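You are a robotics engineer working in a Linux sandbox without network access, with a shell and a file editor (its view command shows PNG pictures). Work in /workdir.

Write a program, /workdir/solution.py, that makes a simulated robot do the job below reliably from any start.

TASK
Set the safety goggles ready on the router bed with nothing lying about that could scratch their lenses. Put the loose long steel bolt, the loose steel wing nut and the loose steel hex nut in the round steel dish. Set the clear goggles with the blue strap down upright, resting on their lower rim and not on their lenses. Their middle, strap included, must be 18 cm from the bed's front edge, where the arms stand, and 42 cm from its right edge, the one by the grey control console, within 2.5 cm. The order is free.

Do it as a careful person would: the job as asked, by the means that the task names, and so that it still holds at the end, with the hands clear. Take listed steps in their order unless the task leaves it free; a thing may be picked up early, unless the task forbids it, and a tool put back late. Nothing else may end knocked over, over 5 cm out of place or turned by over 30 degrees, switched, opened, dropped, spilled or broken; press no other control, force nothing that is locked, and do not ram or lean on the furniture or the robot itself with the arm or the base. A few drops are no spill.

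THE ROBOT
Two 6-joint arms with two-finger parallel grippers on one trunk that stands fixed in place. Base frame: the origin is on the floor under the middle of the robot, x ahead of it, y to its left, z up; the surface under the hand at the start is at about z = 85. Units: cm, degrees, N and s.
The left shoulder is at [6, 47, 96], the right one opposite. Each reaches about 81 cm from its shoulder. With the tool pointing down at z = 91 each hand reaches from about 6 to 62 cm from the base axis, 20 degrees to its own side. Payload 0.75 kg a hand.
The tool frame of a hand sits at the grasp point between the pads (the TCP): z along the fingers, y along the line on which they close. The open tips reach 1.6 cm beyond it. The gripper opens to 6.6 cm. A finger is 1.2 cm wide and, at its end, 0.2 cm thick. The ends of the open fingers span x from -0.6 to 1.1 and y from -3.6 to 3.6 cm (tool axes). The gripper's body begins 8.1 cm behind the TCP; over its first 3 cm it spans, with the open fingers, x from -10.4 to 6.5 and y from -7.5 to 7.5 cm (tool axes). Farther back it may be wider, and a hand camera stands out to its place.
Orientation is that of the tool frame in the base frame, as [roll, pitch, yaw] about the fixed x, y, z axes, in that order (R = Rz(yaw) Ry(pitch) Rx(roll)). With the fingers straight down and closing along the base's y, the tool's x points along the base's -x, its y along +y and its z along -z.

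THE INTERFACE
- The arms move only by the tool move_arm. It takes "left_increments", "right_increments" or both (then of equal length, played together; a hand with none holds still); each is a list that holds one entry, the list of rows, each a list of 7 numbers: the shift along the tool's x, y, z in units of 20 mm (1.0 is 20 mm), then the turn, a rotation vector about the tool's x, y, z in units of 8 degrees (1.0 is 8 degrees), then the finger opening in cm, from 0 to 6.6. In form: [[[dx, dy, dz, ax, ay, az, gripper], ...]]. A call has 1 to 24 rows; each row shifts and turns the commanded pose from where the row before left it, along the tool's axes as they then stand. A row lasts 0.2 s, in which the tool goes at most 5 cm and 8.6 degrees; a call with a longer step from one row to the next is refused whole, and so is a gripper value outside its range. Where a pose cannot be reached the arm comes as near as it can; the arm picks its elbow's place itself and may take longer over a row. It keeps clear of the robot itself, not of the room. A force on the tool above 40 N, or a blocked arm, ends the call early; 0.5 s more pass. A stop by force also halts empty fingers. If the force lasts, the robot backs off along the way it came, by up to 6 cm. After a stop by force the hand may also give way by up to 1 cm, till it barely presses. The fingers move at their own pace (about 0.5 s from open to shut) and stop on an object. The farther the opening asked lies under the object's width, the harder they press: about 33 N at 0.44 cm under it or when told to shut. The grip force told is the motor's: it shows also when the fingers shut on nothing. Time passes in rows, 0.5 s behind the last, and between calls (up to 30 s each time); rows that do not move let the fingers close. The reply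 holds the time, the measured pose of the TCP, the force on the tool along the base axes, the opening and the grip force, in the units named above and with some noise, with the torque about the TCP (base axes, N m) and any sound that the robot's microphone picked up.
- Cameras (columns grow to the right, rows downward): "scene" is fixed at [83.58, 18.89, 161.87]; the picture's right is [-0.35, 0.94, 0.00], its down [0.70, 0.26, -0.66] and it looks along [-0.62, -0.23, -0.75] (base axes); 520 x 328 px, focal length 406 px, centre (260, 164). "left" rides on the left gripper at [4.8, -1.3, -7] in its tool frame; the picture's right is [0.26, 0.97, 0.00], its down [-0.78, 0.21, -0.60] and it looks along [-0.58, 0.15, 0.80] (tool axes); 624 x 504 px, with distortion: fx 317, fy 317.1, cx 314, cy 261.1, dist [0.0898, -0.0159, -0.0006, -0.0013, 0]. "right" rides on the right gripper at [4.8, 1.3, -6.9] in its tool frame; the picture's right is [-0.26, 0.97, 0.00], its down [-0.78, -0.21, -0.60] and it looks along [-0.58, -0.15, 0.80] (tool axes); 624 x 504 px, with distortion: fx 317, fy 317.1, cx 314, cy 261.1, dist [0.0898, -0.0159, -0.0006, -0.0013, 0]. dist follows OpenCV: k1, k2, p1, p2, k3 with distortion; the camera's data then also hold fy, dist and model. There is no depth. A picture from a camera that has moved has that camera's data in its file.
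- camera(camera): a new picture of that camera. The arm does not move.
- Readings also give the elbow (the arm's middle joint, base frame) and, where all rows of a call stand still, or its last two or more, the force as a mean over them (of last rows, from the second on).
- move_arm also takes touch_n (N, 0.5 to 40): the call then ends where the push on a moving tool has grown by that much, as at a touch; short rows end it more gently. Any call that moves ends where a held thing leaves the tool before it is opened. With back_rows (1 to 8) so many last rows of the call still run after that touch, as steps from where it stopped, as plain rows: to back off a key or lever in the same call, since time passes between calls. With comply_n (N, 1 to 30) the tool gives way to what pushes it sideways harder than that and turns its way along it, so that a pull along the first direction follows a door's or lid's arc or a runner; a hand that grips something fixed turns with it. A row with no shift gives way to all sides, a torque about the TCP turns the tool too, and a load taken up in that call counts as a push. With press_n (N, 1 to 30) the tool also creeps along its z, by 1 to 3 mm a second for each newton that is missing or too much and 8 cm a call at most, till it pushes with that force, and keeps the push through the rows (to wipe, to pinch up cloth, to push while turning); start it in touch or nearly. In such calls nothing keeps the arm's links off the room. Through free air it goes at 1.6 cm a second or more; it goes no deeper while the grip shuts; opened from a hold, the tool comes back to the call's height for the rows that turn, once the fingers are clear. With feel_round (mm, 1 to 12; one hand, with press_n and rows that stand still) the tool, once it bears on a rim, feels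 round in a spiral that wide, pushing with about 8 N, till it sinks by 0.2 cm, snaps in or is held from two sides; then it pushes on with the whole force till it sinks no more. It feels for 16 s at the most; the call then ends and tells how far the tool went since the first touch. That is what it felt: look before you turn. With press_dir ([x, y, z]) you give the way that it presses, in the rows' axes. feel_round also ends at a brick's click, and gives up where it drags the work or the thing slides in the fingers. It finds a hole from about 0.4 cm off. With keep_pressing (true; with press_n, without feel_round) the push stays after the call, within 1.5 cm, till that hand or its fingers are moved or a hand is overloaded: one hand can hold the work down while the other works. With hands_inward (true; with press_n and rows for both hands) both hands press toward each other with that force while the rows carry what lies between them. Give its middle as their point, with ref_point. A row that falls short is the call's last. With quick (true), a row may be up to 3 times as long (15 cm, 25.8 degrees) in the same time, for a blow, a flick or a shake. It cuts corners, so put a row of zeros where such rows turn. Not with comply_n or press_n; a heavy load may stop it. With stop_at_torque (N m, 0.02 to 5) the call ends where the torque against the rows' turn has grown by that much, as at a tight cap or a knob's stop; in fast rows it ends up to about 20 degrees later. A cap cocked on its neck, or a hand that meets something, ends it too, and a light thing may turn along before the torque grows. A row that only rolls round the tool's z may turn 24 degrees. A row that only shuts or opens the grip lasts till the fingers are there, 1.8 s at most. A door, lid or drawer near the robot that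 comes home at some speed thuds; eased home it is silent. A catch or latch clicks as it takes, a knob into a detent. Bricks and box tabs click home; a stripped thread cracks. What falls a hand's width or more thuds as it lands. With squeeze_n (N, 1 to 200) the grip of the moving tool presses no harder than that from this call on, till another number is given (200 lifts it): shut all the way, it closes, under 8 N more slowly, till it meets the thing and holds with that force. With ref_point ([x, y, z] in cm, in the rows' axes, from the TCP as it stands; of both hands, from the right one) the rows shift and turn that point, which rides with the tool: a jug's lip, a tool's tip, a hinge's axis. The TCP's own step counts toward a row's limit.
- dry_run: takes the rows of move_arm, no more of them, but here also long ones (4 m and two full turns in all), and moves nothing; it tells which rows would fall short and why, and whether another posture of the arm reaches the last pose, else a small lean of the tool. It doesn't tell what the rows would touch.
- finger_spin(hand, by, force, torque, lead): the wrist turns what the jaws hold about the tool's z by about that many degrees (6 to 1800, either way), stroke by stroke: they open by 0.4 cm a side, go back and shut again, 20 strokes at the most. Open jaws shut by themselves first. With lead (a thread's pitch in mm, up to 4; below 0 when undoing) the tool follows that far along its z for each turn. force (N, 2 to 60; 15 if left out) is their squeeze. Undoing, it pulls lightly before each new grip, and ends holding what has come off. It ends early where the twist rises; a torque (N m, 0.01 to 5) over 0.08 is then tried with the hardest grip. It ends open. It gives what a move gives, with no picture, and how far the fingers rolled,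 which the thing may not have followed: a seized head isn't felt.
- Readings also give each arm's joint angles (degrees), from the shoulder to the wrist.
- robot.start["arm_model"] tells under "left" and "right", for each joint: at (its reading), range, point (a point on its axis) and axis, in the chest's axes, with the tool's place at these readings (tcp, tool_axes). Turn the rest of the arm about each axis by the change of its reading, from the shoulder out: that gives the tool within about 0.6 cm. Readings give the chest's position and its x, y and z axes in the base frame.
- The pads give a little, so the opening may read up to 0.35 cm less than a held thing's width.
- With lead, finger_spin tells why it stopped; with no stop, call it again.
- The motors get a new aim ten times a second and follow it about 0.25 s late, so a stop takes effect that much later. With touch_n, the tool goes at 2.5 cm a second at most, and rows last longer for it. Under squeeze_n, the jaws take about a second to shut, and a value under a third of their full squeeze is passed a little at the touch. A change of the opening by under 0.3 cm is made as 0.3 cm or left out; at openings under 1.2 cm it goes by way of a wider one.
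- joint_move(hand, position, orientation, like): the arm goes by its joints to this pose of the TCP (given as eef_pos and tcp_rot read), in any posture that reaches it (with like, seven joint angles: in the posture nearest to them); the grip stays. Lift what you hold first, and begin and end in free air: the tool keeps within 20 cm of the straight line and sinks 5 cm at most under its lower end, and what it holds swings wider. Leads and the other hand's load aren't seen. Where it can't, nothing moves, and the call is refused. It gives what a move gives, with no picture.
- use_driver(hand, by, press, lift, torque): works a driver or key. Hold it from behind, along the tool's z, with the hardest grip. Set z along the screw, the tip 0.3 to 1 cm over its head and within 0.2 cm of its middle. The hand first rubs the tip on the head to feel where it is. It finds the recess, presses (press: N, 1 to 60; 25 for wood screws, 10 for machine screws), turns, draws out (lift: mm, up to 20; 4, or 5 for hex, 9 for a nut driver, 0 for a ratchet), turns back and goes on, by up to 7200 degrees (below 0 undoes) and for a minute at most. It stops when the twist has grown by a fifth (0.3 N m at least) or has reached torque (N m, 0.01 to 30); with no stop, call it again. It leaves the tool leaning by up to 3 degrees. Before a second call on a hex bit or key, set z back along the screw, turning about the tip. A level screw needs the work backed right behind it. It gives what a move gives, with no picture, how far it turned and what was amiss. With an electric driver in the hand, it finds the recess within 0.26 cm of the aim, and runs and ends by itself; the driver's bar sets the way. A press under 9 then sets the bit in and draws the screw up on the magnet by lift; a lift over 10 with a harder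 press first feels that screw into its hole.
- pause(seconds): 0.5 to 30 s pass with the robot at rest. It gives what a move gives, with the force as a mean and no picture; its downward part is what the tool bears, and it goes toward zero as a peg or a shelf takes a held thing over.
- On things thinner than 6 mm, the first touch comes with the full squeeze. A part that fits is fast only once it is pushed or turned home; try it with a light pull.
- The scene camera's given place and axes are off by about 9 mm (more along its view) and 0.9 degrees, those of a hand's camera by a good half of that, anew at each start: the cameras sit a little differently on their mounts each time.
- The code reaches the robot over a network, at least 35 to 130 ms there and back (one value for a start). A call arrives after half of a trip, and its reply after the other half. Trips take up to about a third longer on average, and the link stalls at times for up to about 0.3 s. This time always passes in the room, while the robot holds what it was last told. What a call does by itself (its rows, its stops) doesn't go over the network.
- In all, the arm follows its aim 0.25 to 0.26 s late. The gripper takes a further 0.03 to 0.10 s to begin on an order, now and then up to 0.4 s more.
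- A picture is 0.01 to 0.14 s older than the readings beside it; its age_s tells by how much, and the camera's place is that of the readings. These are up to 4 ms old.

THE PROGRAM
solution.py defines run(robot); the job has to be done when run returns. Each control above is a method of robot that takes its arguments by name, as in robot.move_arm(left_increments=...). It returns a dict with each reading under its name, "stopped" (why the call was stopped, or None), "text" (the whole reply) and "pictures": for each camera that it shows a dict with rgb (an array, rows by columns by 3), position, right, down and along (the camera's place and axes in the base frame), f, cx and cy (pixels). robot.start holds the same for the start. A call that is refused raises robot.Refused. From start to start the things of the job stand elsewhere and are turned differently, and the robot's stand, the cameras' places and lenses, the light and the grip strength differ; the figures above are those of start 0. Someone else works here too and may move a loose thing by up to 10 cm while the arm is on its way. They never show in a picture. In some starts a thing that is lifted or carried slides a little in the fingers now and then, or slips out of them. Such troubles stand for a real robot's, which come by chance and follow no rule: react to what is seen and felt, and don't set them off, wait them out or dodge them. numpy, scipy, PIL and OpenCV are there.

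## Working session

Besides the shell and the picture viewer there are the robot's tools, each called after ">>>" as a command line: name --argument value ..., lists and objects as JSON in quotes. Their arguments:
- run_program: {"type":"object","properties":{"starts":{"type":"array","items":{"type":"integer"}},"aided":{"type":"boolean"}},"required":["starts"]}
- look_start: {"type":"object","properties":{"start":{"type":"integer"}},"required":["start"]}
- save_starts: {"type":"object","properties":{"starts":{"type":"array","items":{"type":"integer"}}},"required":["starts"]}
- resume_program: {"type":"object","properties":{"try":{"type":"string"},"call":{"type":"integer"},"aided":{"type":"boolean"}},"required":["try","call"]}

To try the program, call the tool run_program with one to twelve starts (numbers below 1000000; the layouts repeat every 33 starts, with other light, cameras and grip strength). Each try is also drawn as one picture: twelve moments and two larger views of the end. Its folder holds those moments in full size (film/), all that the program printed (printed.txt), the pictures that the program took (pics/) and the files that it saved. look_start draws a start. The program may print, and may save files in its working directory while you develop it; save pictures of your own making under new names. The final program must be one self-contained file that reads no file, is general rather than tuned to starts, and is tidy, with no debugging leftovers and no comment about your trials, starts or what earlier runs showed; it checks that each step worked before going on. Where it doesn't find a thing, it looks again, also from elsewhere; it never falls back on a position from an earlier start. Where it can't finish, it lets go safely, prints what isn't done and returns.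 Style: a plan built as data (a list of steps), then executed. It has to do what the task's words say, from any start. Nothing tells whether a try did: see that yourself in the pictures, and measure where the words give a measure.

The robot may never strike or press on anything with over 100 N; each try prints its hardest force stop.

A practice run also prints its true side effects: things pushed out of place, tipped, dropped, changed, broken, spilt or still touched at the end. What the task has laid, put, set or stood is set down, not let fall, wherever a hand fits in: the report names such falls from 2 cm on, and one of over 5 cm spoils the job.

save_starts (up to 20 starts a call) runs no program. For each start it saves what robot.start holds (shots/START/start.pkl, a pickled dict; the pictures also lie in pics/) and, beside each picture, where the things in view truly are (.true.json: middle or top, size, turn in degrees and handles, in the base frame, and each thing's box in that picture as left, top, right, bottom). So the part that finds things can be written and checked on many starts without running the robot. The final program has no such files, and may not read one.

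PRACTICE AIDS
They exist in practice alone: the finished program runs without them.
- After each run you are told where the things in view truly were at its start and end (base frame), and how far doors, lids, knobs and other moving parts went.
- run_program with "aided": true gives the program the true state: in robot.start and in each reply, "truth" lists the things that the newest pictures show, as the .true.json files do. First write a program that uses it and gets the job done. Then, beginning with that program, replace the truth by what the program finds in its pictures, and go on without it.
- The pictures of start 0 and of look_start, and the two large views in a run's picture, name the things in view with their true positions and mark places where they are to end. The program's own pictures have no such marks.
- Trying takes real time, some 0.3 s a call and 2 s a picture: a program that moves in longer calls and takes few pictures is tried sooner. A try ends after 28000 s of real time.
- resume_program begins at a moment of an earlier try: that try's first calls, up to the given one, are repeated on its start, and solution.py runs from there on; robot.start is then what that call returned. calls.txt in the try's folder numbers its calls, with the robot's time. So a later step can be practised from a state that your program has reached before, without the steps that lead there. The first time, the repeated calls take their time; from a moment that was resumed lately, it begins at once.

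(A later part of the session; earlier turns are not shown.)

```bash
cd /workdir; cat dev/mk.sh; wc -l dev/p?.py; cat dev/p1.py
```

```text
cd /workdir/dev; cat p1.py p2.py p3.py p4.py p5.py rec.py dbg.py > ../solution.py; python3 -m py_compile ../solution.py
  259 dev/p1.py
  205 dev/p2.py
  302 dev/p3.py
  198 dev/p4.py
  383 dev/p5.py
 1347 total
"""Put the loose bolt, wing nut and hex nut in the dish and set the goggles on their mark.

Both hands first photograph the bed. Those pictures calibrate the arms and cameras and show where
the bed's edges and the things are. Each thing is then looked at closely, picked, set down and
checked. Lengths are in cm, angles in degrees, forces in N; places are in the base frame.
"""
from dataclasses import dataclass, replace
from functools import cache, cached_property, partial
from itertools import combinations, product

import cv2
import numpy as np
from scipy import ndimage
from scipy.optimize import least_squares, minimize
from scipy.spatial import KDTree
from scipy.spatial.transform import Rotation

BED = 85.0                      # height of the router bed
FROM_FRONT, FROM_RIGHT = 18.0, 42.0     # where the goggles' middle is to be

UPPER_ARM, FOREARM, HAND = 30.594, 30.0, 20.0
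CROOK = 11.31                   # the upper arm's bend, which offsets shoulder and elbow readings
JOINT_LOW = np.array([-120, -60, 32, -110, 12, -171])
JOINT_HIGH = np.array([120, 67, 165, 110, 122, 171])
# A turning joint trails its command by its sag and by its friction, the shoulder more when it is out far.
SAG, FRICTION = np.array([0, -.97, -.37, 0, 0, 0]), np.array([.2, .8, .45, .22, .22, .22])
WIDE = 6.6                      # the widest opening
TIP = np.array([0.32, 0.0, 1.6])        # between the fingertips, in the tool frame
TIP_CORNERS = np.array([[0.87, -3.37, 1.6], [0.87, 3.37, 1.6]])     # of the open fingers
# How far the six joints' zeros, the camera's place and the camera's turn may be off.
ERROR_SPREAD = np.array([1, .4, .5, 3, 1.5, 3, .4, .4, .5, .35, .35, .35])

# Poses (x, y, z, yaw, pitch, roll) whose pictures cover the bed from many wrist postures.
SURVEY = {
    "left": [(30, 4, 119, 80, 20, -15), (48, 8, 105, 50, 35, -20), (51, 37, 114, 90, 35, -15),
             (25, 42, 109, -10, 10, -10), (39, 27, 113, -140, 20, -5), (40, 43, 114, -160, 30, -5),
             (54, 38, 116, -120, 10, 10), (38, 12, 114, 150, 30, -15), (41, 7, 114, -150, 35, 10),
             (30, 10, 111, -150, 35, 5)],
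    "right": [(34, -77, 108, 80, 20, 20), (32, -63, 114, 80, 30, 15), (31, -33, 108, 0, 25, -5),
              (41, -9, 107, -10, 30, 20), (34, -5, 119, -90, 35, 10), (52, -11, 112, -100, 30, 20),
              (36, -48, 114, -110, 30, 15), (49, -63, 113, -130, 35, -5), (33, -10, 115, 150, 35, 0),
              (38, -6, 112, 160, 30, -15)],
}
PARK = {"left": (32, 52, 110, 0, 0, 0), "right": (32, -56, 110, 0, 0, 0)}


class Trouble(Exception):
    """A step did not go as it should."""


# ---------------------------------------------------------------------------------- geometry

def rot_y(angle):
    c, s = np.cos(np.radians(angle)), np.sin(np.radians(angle))
    return np.array([[c, 0, s], [0, 1, 0], [-s, 0, c]])


def rot_z(angle):
    c, s = np.cos(np.radians(angle)), np.sin(np.radians(angle))
    return np.array([[c, -s, 0], [s, c, 0], [0, 0, 1]])


def turn(vector):
    return Rotation.from_rotvec(vector, degrees=True).as_matrix()


def turn_vector(matrix):
    return Rotation.from_matrix(matrix).as_rotvec(degrees=True)


def length(vectors):
    return np.linalg.norm(vectors, axis=-1)


def bearing(vector):
    return np.degrees(np.arctan2(vector[1], vector[0]))


def over(place, height=0.0):
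    """The point at this height over a place on the bed."""
    return np.array([place[0], place[1], BED + height])


def downward(yaw, pitch=0.0, roll=0.0):
    """Tool axes with the fingers down, then rolled, pitched and yawed."""
    return rot_z(yaw) @ rot_y(pitch) @ turn([roll, 0, 0]) @ np.diag([-1.0, 1.0, -1.0])


def listed_pose(entry):
    return np.array(entry[:3], float), downward(*entry[3:])


def line(start, end, pace):
    """Poses from start to end, on average pace apart, that begin and end gently."""
    twist = turn_vector(end[1] @ start[1].T)
    count = int(max(length(end[0] - start[0]) / pace, length(twist) / 2.8)) + 1
    shares = (1 - np.cos(np.linspace(0, np.pi, count + 1)[1:])) / 2
    return [(start[0] + share * (end[0] - start[0]), turn(share * twist) @ start[1]) for share in shares]


def raised(pose, by):
    return pose[0] + [0, 0, by], pose[1]


def drawn_back(pose, height):
    """The pose moved along the fingers till the tips are at this height over the bed."""
    tip, axes = pose
    return tip + axes[:, 2] * (BED + height - tip[2]) / axes[2, 2], axes


# -------------------------------------------------------------------------------------- arms

class Arm:
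    """One arm. A pose is the fingertips' true one; a read pose is the TCP's, as the robot has it."""

    def __init__(self, robot, side):
        self.robot, self.side = robot, side
        self.sense = 1 if side == "right" else -1
        start = robot.start
        self.shoulder = np.add(start["chest position"], start["arm_model"][side]["point"][1])
        self.errors = np.zeros(12)
        self.fingers = None     # mask of the open fingers in the hand's picture
        self.bed_tint = None
        self.reply = start
        self.opening = WIDE
        self.command = self.read_pose()
        place, axes = self.command
        picture = start["pictures"][side]
        self.given_mount = (axes.T @ (picture["position"] - place), axes.T @ camera_axes(picture))

    def read_pose(self):
        angles = self.reply[self.side + "_tcp_rot"]
        return (np.array(self.reply[self.side + "_eef_pos"], float),
                Rotation.from_euler("xyz", angles, degrees=True).as_matrix())

    @property
    def gap(self):
        return self.reply[self.side + "_finger_gap"]

    @property
    def upward_force(self):
        return self.reply.get(self.side + "_mean force", self.reply[self.side + "_ft_force"])[2]

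    @property
    def joints(self):
        return self.inverse(*self.read_pose())

    @property
    def pose(self):
        place, axes = self.forward(self.joints + self.errors[:6])
        return place + axes @ TIP, axes

    @property
    def height(self):
        return self.pose[0][2] - BED

    @property
    def mount(self):
        return self.given_mount[0] + self.errors[6:9], turn(self.errors[9:]) @ self.given_mount[1]

    def forward(self, joints):
        waist = rot_z(self.sense * joints[0])
        upper = waist @ rot_y(joints[1] + CROOK)
        fore = waist @ rot_y(joints[1] + joints[2])
        axes = fore @ rot_z(self.sense * joints[3]) @ rot_y(joints[4]) @ rot_z(self.sense * joints[5])
        return self.shoulder + UPPER_ARM * upper[:, 2] + FOREARM * fore[:, 2] + HAND * axes[:, 2], axes

    def inverse(self, place, axes):
        def corner(a, b, opposite):
            return np.degrees(np.arccos(np.clip((a * a + b * b - opposite ** 2) / (2 * a * b), -1, 1)))

        wrist = place - HAND * axes[:, 2] - self.shoulder
        span = length(wrist)
        shoulder = np.degrees(np.arccos(wrist[2] / span)) - corner(UPPER_ARM, span, FOREARM) - CROOK
        elbow = 180 - corner(UPPER_ARM, FOREARM, span) + CROOK
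        rest = (rot_z(bearing(wrist)) @ rot_y(shoulder + elbow)).T @ axes
        return np.array([self.sense * bearing(wrist), shoulder, elbow, self.sense * bearing(rest[:, 2]),
                         np.degrees(np.arccos(np.clip(rest[2, 2], -1, 1))),
                         self.sense * bearing([-rest[2, 0], rest[2, 1]])])

    def joints_for(self, pose):
        """The joint readings at which the hand has this pose."""
        joints = self.inverse(pose[0] - pose[1] @ TIP, pose[1]) - self.errors[:6]
        return (joints + 180) % 360 - 180

    def reaches(self, *poses):
        return all(np.all((JOINT_LOW < joints) & (joints < JOINT_HIGH))
                   for joints in map(self.joints_for, poses))

    def note(self, reply):
        self.reply = reply
        if reply["stopped"]:
            self.command = self.read_pose()
            raise Trouble(f"the {self.side} arm stopped: {reply['stopped']}")

    def swing(self, pose):
        """Go to a pose through free air, by the joints."""
        joints = self.joints_for(pose)
        place, axes = self.forward(joints)
        angles = Rotation.from_matrix(axes).as_euler("xyz", degrees=True)
        reply = self.robot.joint_move(hand=self.side, position=place.tolist(), orientation=angles.tolist(),
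                                      like=np.insert(joints, 2, 0).tolist())
        self.command = place, axes
        self.note(reply)

    def play(self, read_poses, **options):
        for first in range(0, len(read_poses), 24):
            path = [self.command] + read_poses[first:first + 24]
            rows = [np.r_[axes.T @ (next_place - place) / 2, turn_vector(axes.T @ next_axes) / 8,
                          self.opening].tolist()
                    for (place, axes), (next_place, next_axes) in zip(path, path[1:])]
            reply = self.robot.move_arm(**{self.side + "_increments": [rows]}, **options)
            self.command = path[-1]
            self.note(reply)

    def glide(self, goal, pace=1.2):
        """Go to a pose on a straight line, each joint's command leading by what the joint trails."""
        path = np.array([self.joints] + [self.joints_for(pose) for pose in line(self.pose, goal, pace)])
        loads = 1 + path * [0, 1 / 65, 0, 0, 0, 0]
        drag = ((self.inverse(*self.command) - path[0]) / loads[0] - SAG) / FRICTION
        read_poses = []
        for last, joints, load in zip(path, path[1:], loads[1:]):
            drag = np.clip(drag + (joints - last) / 0.08, np.minimum(drag, -1), np.maximum(drag, 1))
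            read_poses.append(self.forward(joints + load * (SAG + FRICTION * drag)))
        self.play(read_poses)

    def settle(self, goal, pace, within):
        """Glide to a pose and correct what is left, unless the hand has come down on something."""
        for _ in range(4):
            self.glide(goal, pace)
            if length(self.pose[0] - goal[0]) < within:
                break
            if self.upward_force > 16:
                raise Trouble(f"the {self.side} hand came down on something")

    def feel_down(self, goal):
        """Sink in small steps till the hand bears on something, at about this pose; then ease off."""
        self.settle(raised(goal, 1.5), 0.8, 0.15)
        self.glide(raised(goal, 0.55), 0.25)
        step, pushed = 0.15, 0.0
        above = self.pose[0][2] - goal[0][2]
        DBG = [round(above, 2).item()]  # DBG
        while above > -0.45 and pushed < (0.26 if above < 0.35 else 0.55):
            self.play([raised(self.command, -step)])
            last, above = above, self.pose[0][2] - goal[0][2]
            pushed = 0.0 if last - above > 0.6 * step else pushed + step - (last - above)
            DBG.append(round(above, 2).item())  # DBG
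        print(DBG, (self.pose[0] - goal[0])[:2].round(2), self.upward_force)  # DBG
        self.play([raised(self.command, pushed + 0.1)])
        return above

    def grip(self, opening, **options):
        self.opening = min(opening, WIDE)
        self.play([self.command] * 3, **options)

    def look(self):
        return View(self, self.robot.camera(camera=self.side)["pictures"][self.side])
```

```bash
cd /workdir; cat dev/p5.py
```

```text
# ----------------------------------------------------------------------------------- the job

STRAY = 12.0            # how far from its last place a thing is sought first
ON_MARK = 1.3           # how near to their mark the goggles have to be seen
CLEAR_OF_DISH = 9.0     # a part nearer than this to the dish's middle lies too far under its rim to be taken


class Job:
    def __init__(self, robot):
        self.arms = [Arm(robot, side) for side in ("right", "left")]
        self.mishaps = (Trouble, robot.Refused)
        self.bed = None
        self.fixtures = None                # points on what stands on the bed and is not part of the job
        self.marks = []                     # grey specks that were there from the start and are no parts
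        self.things = {}                    # where each thing was last seen, held or set down
        self.doubted = set(SHAPES)          # things that have to be found before they count
        self.dish_shift = np.zeros(2)       # how far the dish has been slid
        self.in_hand = None
        self.inspected = False

    # What holds

    def has_bearings(self):
        return self.fixtures is not None

    def from_dish(self, name):
        known = name in self.things and "dish" in self.things
        return length(self.things[name].place - self.things["dish"].place) if known else np.inf

    def is_stowed(self, name):
        return name not in self.doubted and self.things[name].in_dish

    def dish_is_back(self):
        return length(self.dish_shift) < 2

    def goggles_are_set(self):
        return ("goggles" not in self.doubted
                and length(self.things["goggles"].place - self.bed.place(FROM_FRONT, FROM_RIGHT)) < ON_MARK)

    def is_inspected(self):
        return self.inspected

    def others(self, *names):
        return [thing for thing in self.things.values() if thing.name not in self.doubted.union(names)]

    def obstacles(self, *but):
        return np.vstack([self.fixtures] + [thing.points for thing in self.others(*but)])

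    # Looking

    def park(self, but=None):
        for arm in self.arms:
            pose = listed_pose(PARK[arm.side])
            if arm is not but and length(arm.pose[0] - pose[0]) > 5:
                arm.swing(pose)

    def photograph(self, stations):
        views = []
        for arm, pose in stations:
            self.park(but=arm)
            try:
                arm.swing(pose)
            except self.mishaps as mishap:
                print(f"a viewpoint was not reached: {mishap}")
            views.append(arm.look())
        return views

    def survey(self):
        return self.photograph((arm, listed_pose(entry)) for arm in self.arms for entry in SURVEY[arm.side])

    def accept(self, thing):
        """Note where a thing is; what lies in the dish goes along with it."""
        if thing.name == "dish":
            for part in self.things.values():
                if part.in_dish:
                    part.place = part.place + thing.place - self.things["dish"].place
        self.things[thing.name] = thing
        self.doubted.discard(thing.name)

    def recognise(self, names, views, low, high):
        """Note those of the named, doubted things that the views show in the box from low to high."""
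        for name in set(names) - set(PARTS):
            thing = fit_shapes([name], views, low, high, self.bed.hider())[name]
            if thing.sureness > 0:
                self.accept(thing)
        if set(names) & set(PARTS):
            self.recognise_parts(set(names) & set(PARTS), views, low, high)
        print("seen", [(n, self.things[n].place.round(1).tolist(), round(float(self.things[n].score), 2)) for n in names if n not in self.doubted])  # DBG

    def recognise_parts(self, names, views, low, high):
        """Seek parts by their shapes on the bed, then in the dish, then in any new speck: they may have tipped."""
        large = [thing for thing in self.things.values() if thing.name not in PARTS]
        hidden = self.bed.hider(large)
        taken = [thing.points[:, :2] for thing in self.others("dish") if not thing.in_dish]
        fits = [fit_shapes(PARTS, views, speck - 1.2, speck + 1.2, hidden)
                for speck in grey_specks(views, low, high, hidden) if is_apart(speck, taken)]
        odd = []
        for fit in sorted(fits, key=lambda fit: -max(thing.sureness for thing in fit.values())):
            part = max(fit.values(), key=lambda thing: thing.sureness)
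            if part.sureness > 0 and part.name in self.doubted and is_apart(part.place, self.marks):
                self.accept(part)
            else:
                odd.append(fit)

        if names & self.doubted and "dish" not in self.doubted:
            expected = names & self.doubted | set(filter(self.is_stowed, PARTS))
            for part in parts_in_dish(views, self.things["dish"], expected):
                self.accept(part)

        if not self.has_bearings():
            self.marks = [fit["hex nut"].points[:, :2] for fit in odd if not names & self.doubted]
            return
        for part in sorted((fit[name] for fit in odd for name in names), key=lambda thing: -thing.score):
            if (part.name in self.doubted and part.score > 0.45
                    and is_apart(part.place, self.marks + [self.obstacles("dish")[:, :2]])):
                self.accept(part)

    def seek(self, name):
        """Look for a doubted thing near its last place, then from other sides, then all over the bed."""
        for distance, first_side in ((26, 0), (35, 60)):
            if name in self.doubted and name in self.things:
                place = self.things[name].place
                views = self.photograph(plan_views(self.arms, place, distance, first_side))
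                if views:
                    self.recognise([name], views, place - STRAY, place + STRAY)
        if name in self.doubted:
            self.doubted |= {"dish", "goggles"}
            self.recognise({name, "dish", "goggles"}, self.survey(), *WORK_AREA)

    def locate(self, name):
        self.seek(name)
        if name in self.doubted:
            raise Trouble(f"the {name} could not be found")
        return self.things[name]

    def glance(self, arm, name, within):
        """What a hand sees, from where it is, of a thing near its last place."""
        place = self.things[name].place
        hidden = self.bed.hider(thing for thing in self.others(name) if not thing.in_dish)
        thing = fit_shapes([name], [arm.look()], place - within, place + within, hidden, in_view=0.25)[name]
        print("glance", name, (thing.place - place).round(2), round(wrapped(thing.yaw - self.things[name].yaw, 360)), round(thing.score, 2))  # DBG
        return thing

    # Handling

    def pick(self, name, delivers):
        """Close a hand on a thing, after a last look that it is still there."""
        thing = self.locate(name)
        grasp = plan_grasp(self.arms, thing, self.obstacles(name), delivers)
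        arm, hold = grasp.arm, grasp.hold
        print("grasp", name, arm.side, "across %d lean %.0f off %.0f uneven %.0f room %.1f" % (hold.across, np.degrees(np.arccos(-grasp.pose[1][2, 2])), wrapped(bearing(grasp.pose[1][:, 1]) - thing.yaw - hold.across, hold.period), np.degrees(grasp.pose[1][2, 1]), clearance(grasp.pose, hold.opening, self.obstacles(name))))  # DBG
        self.park(but=arm)
        arm.swing(drawn_back(grasp.pose, SWING_HEIGHT))
        arm.glide(hovering(grasp.pose))
        seen = self.glance(arm, name, 2)
        self.doubted.add(name)
        self.inspected = False
        shift = seen.place - thing.place
        if (seen.score < 0.65 * thing.score or length(shift) > (0.7 if name in PARTS else 1.1)
                or abs(wrapped(seen.yaw - thing.yaw, hold.period)) > 20):
            raise Trouble(f"the last look did not show the {name} in the expected place")
        thing.place = thing.place + shift / 2
        pose = grasp.pose[0] + [*shift / 2, 0], grasp.pose[1]
        arm.grip(hold.opening)
        if hold.tips:
            arm.settle(hovering(pose, 2.5), 0.8, 0.2)
            arm.settle(pose, 0.4, 0.2)
        elif arm.feel_down(pose) > 0.6:
            raise Trouble(f"the fingers came down on something by the {name}")
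        self.in_hand = grasp = replace(grasp, pose=arm.pose)
        arm.grip(0, squeeze_n=hold.squeeze)
        print("gap", arm.gap)  # DBG
        self.check_hold()
        return grasp

    def check_hold(self):
        least, most = self.in_hand.hold.widths
        if not least < self.in_hand.arm.gap < most:
            raise Trouble(f"the fingers do not hold the {self.in_hand.thing.name}")

    def carry(self, route):
        grasp = self.in_hand
        for pose in route:
            try:
                grasp.arm.settle(pose, 1.0, 0.4)
            finally:
                self.things[grasp.thing.name] = grasp.thing_at(grasp.arm.pose)
            self.check_hold()

    def set_down(self, pose):
        """Lower what is in hand till it rests, and leave it there."""
        grasp = self.in_hand
        grasp.arm.feel_down(pose)
        self.things[grasp.thing.name] = grasp.thing_at(grasp.arm.pose)
        self.let_go(grasp.arm)

    def let_go(self, arm):
        """Open the fingers a little, draw them out, then open them wide."""
        if arm.opening == 0:
            arm.grip(arm.gap + (0.8 if arm.gap < 4 else 2.4))
        self.in_hand = None
        if arm.height < SWING_HEIGHT - 1.5:
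            arm.glide(drawn_back(arm.pose, SWING_HEIGHT), 0.9)
        if arm.opening < WIDE:
            arm.grip(WIDE)

    def put_back(self):
        """Set what is still in hand down where it was taken."""
        grasp = self.in_hand
        if grasp and grasp.arm.gap > 0.15:
            if length(grasp.arm.pose[0] - grasp.pose[0]) > 0.7:
                lift = max(grasp.arm.pose[0][2] - grasp.pose[0][2], HOVER if grasp.thing.name in PARTS else 1.5)
                for pose in (grasp.arm.pose, grasp.pose):
                    grasp.arm.glide(drawn_back(pose, grasp.pose[0][2] - BED + lift))
                grasp.arm.feel_down(grasp.pose)
            self.things[grasp.thing.name] = grasp.thing

    def recover(self):
        """After a mishap: get both hands empty, open and up."""
        self.doubted.add("dish")
        for move in [self.put_back] + 3 * [partial(self.let_go, arm) for arm in self.arms]:
            try:
                move()
            except self.mishaps as mishap:
                print(f"while getting clear: {mishap}")

    def slide_dish(self, moves):
        dish = self.locate("dish")
        contents = list(filter(self.is_stowed, PARTS))
        moves = [(cost, move) for cost, move in moves if self.bed.measure(dish.place + move).min() > 5]
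        arm, start, end = plan_slide(self.arms, dish, moves, self.obstacles("dish"),
                                     self.obstacles("dish", *contents))
        self.park(but=arm)
        self.inspected = False
        arm.swing(drawn_back(start, SWING_HEIGHT))
        arm.grip(0)
        arm.settle(hovering(start, 2.5), 1.0, 0.3)
        arm.settle(start, 0.5, 0.3)
        arm.settle(end, 0.3, 0.4)
        self.dish_shift += (end[0] - start[0])[:2] * (1 - 1 / length(end[0] - start[0]))
        arm.glide(((2 * end[0] + start[0]) / 3, end[1]))
        self.let_go(arm)
        self.doubted.add("dish")
        self.locate("dish")

    # Steps

    def get_bearings(self):
        views = self.survey()
        calibrate(self.arms, views)
        self.bed = Bed(views)
        self.recognise(SHAPES, views, *WORK_AREA)
        self.fixtures = fixture_points(views, self.bed.hider(self.things.values()))

    def uncover(self, name):
        """Slide the dish away from a part that lies under its rim, or was lost beside it."""
        if self.from_dish(name) < (DISH_RADIUS + STRAY if name in self.doubted else CLEAR_OF_DISH):
            away = self.things["dish"].place - self.things[name].place
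            if name in self.doubted:
                away *= DISH_FLOOR_RADIUS / length(away)
            self.doubted.add(name)
            moves = [move for far in (3, 4.5, 6) for move in ring(far, 24) if length(self.dish_shift + move) < 8]
            self.slide_dish([(shortfall(length(away + move), 11.5) + 0.2 * length(move), move) for move in moves])

    def spots(self):
        """Where a part may be set down: in the dish, or else where the other hand can take it over."""
        dish = self.things["dish"].place
        between = np.array(list(product(range(4, 22, 3), range(-6, 7, 3)))) + [self.bed.corner[0], 0]
        room = KDTree(self.obstacles()[:, :2]).query(between)[0]
        return ([(0.2 * (3 - length(offset)), dish + offset, DISH_FLOOR)
                 for offset in np.vstack([ring(3, 12), ring(1.8, 8), [0, 0]])]
                + [(40, place, 0) for place in between[(room > 4) & (length(between - dish) > DISH_RADIUS)]])

    def route_for_part(self, grasp, goal):
        """Low over the bed and up before the dish if that way is free, else high all the way."""
        here, obstacles = grasp.arm.pose, self.obstacles()
        ground = grasp.pose[0][2] - BED
        end = drawn_back(goal, ground + HOVER)
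        level = [drawn_back(here, ground + HOVER), end]
        before_rim = [pose for pose in line(*level, 0.5)
                      if length(pose[0][:2] - self.things["dish"].place) > DISH_RADIUS + 4][-1:]
        routes = [[hovering(here, 1.5), gate, end] for gate in before_rim if grasp.arm.height < ground + 1]
        over_all = [drawn_back(pose, ground + GOGGLES_HEIGHT + 1.3) for pose in level] + [end]
        return next((route for route in routes + [level, over_all] if is_free(grasp, route, obstacles)), level)

    def stow(self, name):
        def delivers(grasp):
            pose = grasp.swung_to(self.things["dish"].place, DISH_FLOOR)
            return grasp.arm.reaches(pose, hovering(pose))

        self.locate("dish")
        self.seek(name)
        if not self.is_stowed(name):
            self.uncover(name)
        if self.locate(name).in_dish:
            return
        grasp = self.pick(name, delivers)
        for _ in range(3):
            goal = plan_set_down(grasp, self.spots(), self.obstacles())
            self.carry(self.route_for_part(grasp, goal))
            if length(goal[0][:2] - self.things["dish"].place) > DISH_RADIUS:
                break
            dish = self.glance(grasp.arm, "dish", STRAY)
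            if dish.sureness < 0:
                raise Trouble("the dish is no longer where it was")
            if length(dish.place - self.things["dish"].place) < 0.8:
                break
            self.accept(dish)
        self.set_down(goal)
        self.locate(name)

    def return_dish(self):
        self.slide_dish([(length(offset), offset - self.dish_shift) for offset in [np.zeros(2), *ring(1.2, 8)]])

    def set_goggles(self):
        def delivers(grasp):
            return grasp.arm.reaches(*line(grasp.pose, grasp.shifted_to(mark), 5), grasp.shifted_to(mark, HOVER))

        mark, lane = self.bed.place(FROM_FRONT, FROM_RIGHT), self.bed.place(FROM_FRONT - 2, FROM_RIGHT)
        self.locate("goggles")
        if self.goggles_are_set():
            return
        self.seek("dish")
        grasp = self.pick("goggles", delivers)
        routes = [[grasp.shifted_to(place, lift) for place in (grasp.thing.place, lane)] for lift in (1.5, 3.2, HOVER)]
        route = next((route for route in routes if is_free(grasp, route, self.obstacles())), routes[-1])
        print("lift", route[0][0][2] - grasp.pose[0][2])  # DBG
        self.carry(route + [grasp.shifted_to(mark, 1.5)])
        self.set_down(grasp.shifted_to(mark))
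        self.locate("goggles")

    def inspect(self):
        """Look the whole bed over once more; whatever is not as it should be is taken up again."""
        stowed = set(filter(self.is_stowed, PARTS))
        views = self.survey()
        self.doubted = set(SHAPES)
        self.recognise(stowed | {"dish", "goggles"}, views, *WORK_AREA)
        self.inspected = True


@dataclass
class Step:
    title: str
    act: object         # a method of Job that does the step
    is_done: object     # one that tells whether it is done
    arguments: tuple = ()


PLAN = [
    Step("survey the bed", Job.get_bearings, Job.has_bearings),
    Step("put the wing nut in the dish", Job.stow, Job.is_stowed, ("wing nut",)),
    Step("put the bolt in the dish", Job.stow, Job.is_stowed, ("bolt",)),
    Step("put the hex nut in the dish", Job.stow, Job.is_stowed, ("hex nut",)),
    Step("slide the dish back to its place", Job.return_dish, Job.dish_is_back),
    Step("set the goggles on their mark", Job.set_goggles, Job.goggles_are_set),
    Step("look the result over", Job.inspect, Job.is_inspected),
]
ROUNDS, ATTEMPTS = 3, 4


def execute(job, step):
    for _ in range(ATTEMPTS):
        if step.is_done(job, *step.arguments):
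            return
        try:
            step.act(job, *step.arguments)
        except job.mishaps as mishap:
            print(f"{step.title}: {mishap}")
            job.recover()


def run(robot):
    job = Job(robot)
    for step in ROUNDS * PLAN:
        execute(job, step)
        if not job.has_bearings():
            break
    try:
        job.park()
    except job.mishaps as mishap:
        print(f"while parking: {mishap}")
    undone = [step.title for step in PLAN if not step.is_done(job, *step.arguments)]
    print("not done: " + "; ".join(undone) if undone else "all done")
```

```bash
cd /workdir; cat dev/p3.py
```

```text
# ------------------------------------------------------------------------------------ shapes

@dataclass
class Shape:
    """Points on a thing's upward faces (grey) and beside them (bed), about the thing's middle."""
    points: np.ndarray
    grey: np.ndarray
    step: float         # grid on which it is searched
    yaws: np.ndarray    # turns at which it is searched
    enough: float       # score from which it counts as found


@dataclass
class Thing:
    name: str
    place: np.ndarray
    yaw: float
    score: float
    in_dish: bool = False

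    def point(self, along):
        return self.place + rot_z(self.yaw)[:2, 0] * along

    @property
    def solids(self):
        return [over(self.place, DISH_FLOOR * self.in_dish) + solid @ rot_z(self.yaw).T
                for solid in SOLIDS[self.name]]

    @property
    def points(self):
        return np.vstack(self.solids)

    @property
    def sureness(self):
        return self.score - SHAPES[self.name].enough


def part_shape(reach, face, period, enough):
    u, v = np.mgrid[-4.2:4.21:0.1, -2:2.01:0.1]
    near = np.hypot(np.maximum(abs(u) - reach, 0), v) < 1.6
    grey, height = face(u[near], v[near])
    return Shape(np.c_[u[near], v[near], height], grey, 0.1, np.arange(0, period, 10), enough)


def bolt_face(u, v):
    return (abs(u) < 2.87) & (abs(v) < np.where(u < -2.2, 0.85, 0.48)), np.where(u < -2.2, 1.3, 0.85)


def nut_face(u, v):
    flats = np.max([abs(u * np.cos(a) + v * np.sin(a)) for a in np.radians([30, 90, 150])], axis=0)
    return (flats < 0.85) & (np.hypot(u, v) > 0.36), np.full(len(u), 0.85)


def wing_nut_face(u, v):
    radius = np.hypot(u, v)
    return ((radius > 0.27) & ((radius < 0.62) | (abs(u) < 1.85) & (abs(v) < 0.17)),
            np.select([abs(u) < 0.85, abs(u) < 1.35], [0.85, 1.3], 1.7))


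def ring(radius, count):
    angles = np.linspace(0, 2 * np.pi, count, endpoint=False)
    return radius * np.c_[np.cos(angles), np.sin(angles)]


def mirrored(half, count):
    """Evenly spaced points on a curve that is given from the middle line to one side."""
    whole = np.vstack([np.array(half[:0:-1]) * [1, -1, 1], half])
    way = np.r_[0, np.cumsum(length(np.diff(whole, axis=0)))]
    return np.stack([np.interp(np.linspace(0, way[-1], count), way, column) for column in whole.T], -1)


DISH_RADIUS, DISH_HEIGHT = 7.5, 4.2
DISH_FLOOR_RADIUS, DISH_FLOOR = 5.6, 1.4        # the bowl stands on a narrow foot
# The goggles face along +x; their middle is that of frame and strap together.
GOGGLES_HEIGHT, BROW_DEPTH = 7.5, 3.8
STRAP = mirrored([(-7.8, 0, 1), (-7.7, 2, 1), (-7.1, 4, 1.2), (-5.6, 6.1, 1.8), (-3.4, 7.4, 3),
                  (-1.5, 7.8, 3.8), (0.3, 7.8, 3.9)], 70)
BROW = mirrored([(5.8, 0, 7.3), (5.6, 2, 7.3), (4.95, 4, 7.3), (4.05, 5.5, 7.3)], 24)


def dish_shape():
    radii = (2, 4, 6.2, 6.8, 7.2, 7.8, 8.2, 8.8)
    points = np.vstack([ring(radius, int(12 * radius)) for radius in radii])
    return Shape(np.c_[points, np.full(len(points), DISH_HEIGHT)], length(points) < DISH_RADIUS,
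                 0.25, np.zeros(1), 0.62)


def goggles_shape():
    strap = np.c_[STRAP[:, :2], STRAP[:, 2].round()]
    grey = np.vstack([strap, strap] + [BROW + [shift, 0, 0] for shift in (-1.5, -0.8, 0, 0.8, 1.5)])
    bare = np.vstack([strap * [scale, scale, 1] for scale in (0.4, 0.83, 1.17)]
                     + [BROW + [shift, 0, 0] for shift in (-2.7, 2.4, 3.2)])
    points = np.vstack([grey, bare])
    return Shape(points, np.arange(len(points)) < len(grey), 0.25, np.arange(0, 360, 10), 0.55)


PARTS = ("bolt", "wing nut", "hex nut")        # from large to small
SHAPES = {"bolt": part_shape(2.5, bolt_face, 360, 0.7), "hex nut": part_shape(0.6, nut_face, 180, 0.76),
          "wing nut": part_shape(1.3, wing_nut_face, 180, 0.62), "dish": dish_shape(),
          "goggles": goggles_shape()}


def block(half_length, half_width, height):
    return np.array(list(product(np.linspace(-half_length, half_length, 9),
                                 np.linspace(-half_width, half_width, 3), (0, height))))


def goggles_solids():
    frame = [BROW * [1, 1, 0] + [shift, 0, height]
             for shift in np.linspace(-1.9, 2.1, 5) for height in (0, GOGGLES_HEIGHT)]
    temples = [mirrored([(8.2, 0, height), (7.3, 4.5, height), (5.5, 7.2, height), (0.5, 7.9, height)], 50)
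               for height in (0.8, 6.7)]
    strap = [np.vstack([STRAP[first:first + 11] * [scale, scale, 1] + [0, 0, edge]
                        for scale in (0.96, 1.05) for edge in (-1.2, 1.2)])
             for first in range(0, len(STRAP), 10)]
    return [np.vstack(frame + temples)] + strap


# Each thing's bulk, as the points of convex solids.
SOLIDS = {
    "bolt": [block(2.9, 0.9, 1.7)], "hex nut": [block(0.9, 0.85, 0.9)], "wing nut": [block(1.9, 0.6, 1.9)],
    "dish": [np.vstack([np.c_[ring(radius, 80), np.full(80, height)] for radius, height in
                        np.linspace((DISH_FLOOR_RADIUS, DISH_FLOOR - 0.4), (DISH_RADIUS, DISH_HEIGHT), 6)])],
    "goggles": goggles_solids(),
}


def agreement(all_sums, grey_sums, needed):
    """Correlation of the greyness with a shape, from sums of (seen, grey, grey squared).

    It counts for less if fewer of the shape's points are seen than are needed.
    """
    seen = np.maximum(all_sums[..., 0], 1e-3)
    share, mean = grey_sums[..., 0] / seen, all_sums[..., 1] / seen
    spread = np.maximum(all_sums[..., 2] / seen - mean ** 2, 0) + 0.05 ** 2
    correlation = (grey_sums[..., 1] / seen - share * mean) / np.sqrt(
        np.maximum(share * (1 - share), 0.03) * spread)
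    return correlation * np.clip(seen / needed, 0, 1)


def fit_shapes(names, views, low, high, hidden, in_view=0.6):
    """For each named shape, where it fits best with its middle in the box from low to high."""
    step = SHAPES[names[0]].step
    pad = int(max(length(SHAPES[name].points[:, :2]).max() for name in names) / step) + 2
    xs, ys = (np.arange(a - pad * step, b + (pad + 1) * step, step) for a, b in zip(low, high))
    heights = np.unique(np.concatenate([SHAPES[name].points[:, 2] for name in names]))
    maps = [evidence(views, grid(xs, ys, height), GREY, hidden) for height in heights]
    maps = np.float32([np.dstack([seen, seen * grey, seen * grey ** 2]) for grey, seen in maps])

    def search(shape, levels, yaw):
        cells = np.rint(shape.points[:, :2] @ rot_z(yaw)[:2, :2].T / step).astype(int) + pad
        sums = []
        for weights in (np.ones(len(cells)), shape.grey):
            kernels = np.zeros((len(heights), 2 * pad + 1, 2 * pad + 1), np.float32)
            np.add.at(kernels, (levels, cells[:, 0], cells[:, 1]), weights)
            sums.append(sum(cv2.filter2D(maps[level], -1, kernels[level])[pad:-pad, pad:-pad]
                            for level in np.unique(levels)))
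        scores = agreement(*sums, in_view * len(cells))
        row, column = np.unravel_index(scores.argmax(), scores.shape)
        return scores[row, column], xs[row + pad], ys[column + pad], yaw

    def loss(pose, shape, levels):
        cells = (shape.points[:, :2] @ rot_z(pose[2])[:2, :2].T + pose[:2] - [xs[0], ys[0]]) / step
        values = np.stack([ndimage.map_coordinates(maps[..., k], [levels, *cells.T], order=1)
                           for k in range(3)], -1)
        return -agreement(values.sum(0), values[shape.grey].sum(0), in_view * len(cells))

    fits = {}
    for name in names:
        shape = SHAPES[name]
        levels = np.searchsorted(heights, shape.points[:, 2])
        rough = np.array(max(search(shape, levels, yaw) for yaw in shape.yaws)[1:], float)
        simplex = np.vstack([rough, rough + np.diag([step, step, 5])])
        best = minimize(loss, rough, (shape, levels), "Nelder-Mead",
                        options={"initial_simplex": simplex, "maxfev": 80})
        fits[name] = Thing(name, best.x[:2], best.x[2], -best.fun)
    return fits


# ----------------------------------------------------------------------------------- the bed

WORK_AREA = (np.array([18.0, -62.0]), np.array([70.0, 56.0]))     # what the hands can get at


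class Bed:
    """The bed's own frame: from its front right corner, away from the robot and to the left."""

    def __init__(self, views):
        step = 0.2
        xs, ys = np.arange(10, 42, step), np.arange(-50, 40, 1.0)
        wood, _ = evidence(views, grid(xs, ys, 0), WOOD)
        edge = xs[ndimage.gaussian_filter1d(wood, 1.5, axis=0, order=1).argmax(0)]
        lines = [np.polyfit(ys[[a, b]], edge[[a, b]], 1) for a, b in combinations(range(0, len(ys), 6), 2)]
        on_line = max((abs(np.polyval(line, ys) - edge) < 0.4 for line in lines), key=np.sum)
        if on_line.mean() < 0.4:
            raise Trouble("the bed's front edge was not found")
        slope, front = np.polyfit(ys[on_line], edge[on_line], 1)
        self.yaw = -np.degrees(np.arctan(slope))
        self.axes = rot_z(self.yaw)[:2, :2]

        inward, leftward = np.arange(1.5, 20, 0.5), np.arange(-98, -45, step)
        wood, seen = evidence(views, grid(inward, leftward, 0) @ rot_z(self.yaw).T + [front, 0, 0], WOOD)
        rise = ndimage.gaussian_filter1d(wood, 1.5, order=1) * ndimage.minimum_filter1d(seen, 15)
        edge = leftward[rise.argmax(1)]
        on_line = abs(edge - np.median(edge)) < 0.5
        if on_line.mean() < 0.6 or np.median(rise.max(1)) < 0.05:
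            raise Trouble("the bed's right edge was not found")
        self.corner = self.axes @ [0, edge[on_line].mean()] + [front, 0]

    def place(self, from_front, from_right):
        return self.corner + self.axes @ [from_front, from_right]

    def measure(self, places):
        """Distances from the front edge and from the right edge."""
        return (places - self.corner) @ self.axes

    def hider(self, things=()):
        """A test for lines of sight that miss the bed or meet one of these things."""
        solids = [solid for thing in things for solid in thing.solids]
        covered = cache(lambda view: np.pad(view.outline(solids, 0.45), (0, 2), "edge"))

        def hidden(view, sight, pixels):
            slope = sight[:, :2] / np.minimum(sight[:, 2:], -1e-3)
            inside = self.measure(view.place[:2] + slope * (BED - view.place[2]))
            columns, rows = pixels.astype(int).T
            return (inside.min(1) < 0.25) | covered(view)[rows, columns]
        return hidden


def fixture_points(views, hidden):
    """Points on what stands on the bed: grey bodies, and edges on which the views agree well above it."""
    xs, ys = (np.arange(low, high, 0.2) for low, high in zip(*WORK_AREA))

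    def edge_agreement(height):
        points = grid(xs, ys, height).reshape(-1, 3)
        samples = np.array([view.sample(points, hidden).reshape(len(xs), len(ys), 4) for view in views])
        weights = np.sqrt(ndimage.minimum_filter(samples[..., 3], (1, 5, 5)))
        slopes = np.array(np.gradient(samples[..., WOOD], axis=(1, 2)))
        pairs = weights * (weights.sum(0) - weights)
        shared = ((weights * slopes).sum(1) ** 2 - ((weights * slopes) ** 2).sum(1)).sum(0)
        whole = (pairs * ((slopes ** 2).sum(0) + 0.002)).sum(0) + 0.001
        return cv2.GaussianBlur(shared, (0, 0), 2) / cv2.GaussianBlur(whole, (0, 0), 2)

    flat = np.max([edge_agreement(height) for height in (-0.4, 0.1, 0.6, 1.2)], axis=0)
    high = np.max([edge_agreement(height) for height in (1.9, 2.3)], axis=0)
    edges = ndimage.binary_closing(high > np.maximum(flat, 0.25), np.ones((9, 9)))
    edges = ndimage.binary_opening(edges, np.ones((11, 11)))
    grey, seen = evidence(views, grid(xs, ys, 1.5), GREY, hidden)
    bodies = ndimage.binary_opening(grey * seen > 0.7, iterations=3)
    return np.vstack([grid(xs, ys, 2.3)[::2, ::2][edges[::2, ::2]],
                      grid(xs, ys, 3.5)[::2, ::2][bodies[::2, ::2]]])


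def grey_specks(views, low, high, hidden):
    """The middles of small grey things that lie by themselves."""
    step = 0.15
    xs, ys = (np.arange(a - 5, b + 5, step) for a, b in zip(low, high))
    grey, seen = evidence(views, grid(xs, ys, 0.9), GREY, hidden)
    grey = np.float32(grey * (seen > 0.5))
    ground = cv2.resize(ndimage.percentile_filter(grey[::4, ::4], 35, 15), grey.shape[::-1])
    grey = grey - np.clip(ground, -0.1, 0.2)
    labels, _ = ndimage.label(ndimage.binary_dilation(grey > 0.3, iterations=2))
    specks = []
    for label, box in enumerate(ndimage.find_objects(labels), 1):
        rows, columns = np.nonzero((labels[box] == label) & (grey[box] > 0.3))
        points = np.c_[xs[box[0]][rows], ys[box[1]][columns]]
        middle = points.mean(0)
        if (0.35 < len(points) * step ** 2 < 10 and length(points - middle).max() < 4
                and np.all((low < middle) & (middle < high))):
            specks.append(middle)
    return specks


def is_apart(place, outlines):
    return all(length(points - place).min() > 1 for points in outlines)


def parts_in_dish(views, dish, names):
    """The named parts as they show on the dish's smooth floor; none, unless they all show."""
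    step = 0.15
    offsets = np.arange(-6, 6.01, step)
    points = grid(dish.place[0] + offsets, dish.place[1] + offsets, DISH_FLOOR + 0.9)
    detail, seen = evidence(views, points, DETAIL)
    radius = length(points[..., :2] - dish.place)
    bare = np.interp(radius, [0.5, 1.2, 4, 5.3, DISH_FLOOR_RADIUS + 0.3], [0.22, 0.15, 0.15, 0.3, 0.6])
    busy = np.float32(np.clip((ndimage.grey_closing(detail, 3) - bare) / 0.35, 0, 1) * seen)
    found = []
    for name in sorted(names, key=PARTS.index):
        shape, fits = SHAPES[name], []
        for yaw in shape.yaws:
            face = shape.points[shape.grey] @ rot_z(yaw).T
            kernel = np.histogram2d(face[:, 0], face[:, 1], np.arange(-22.5, 23) * step)[0] / len(face)
            cover = cv2.filter2D(busy, -1, ndimage.gaussian_filter(kernel, 1), borderType=cv2.BORDER_CONSTANT)
            fits.append(Thing(name, points.reshape(-1, 3)[cover.argmax(), :2], yaw, cover.max(), True))
        found.append(max(fits, key=lambda thing: thing.score))
        print("in dish?", name, round(found[-1].score, 2))  # DBG
        if found[-1].score < 0.86:
            return []
        busy[KDTree(found[-1].points[:, :2]).query(points[..., :2])[0] < 0.65] = 0
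    return found
```

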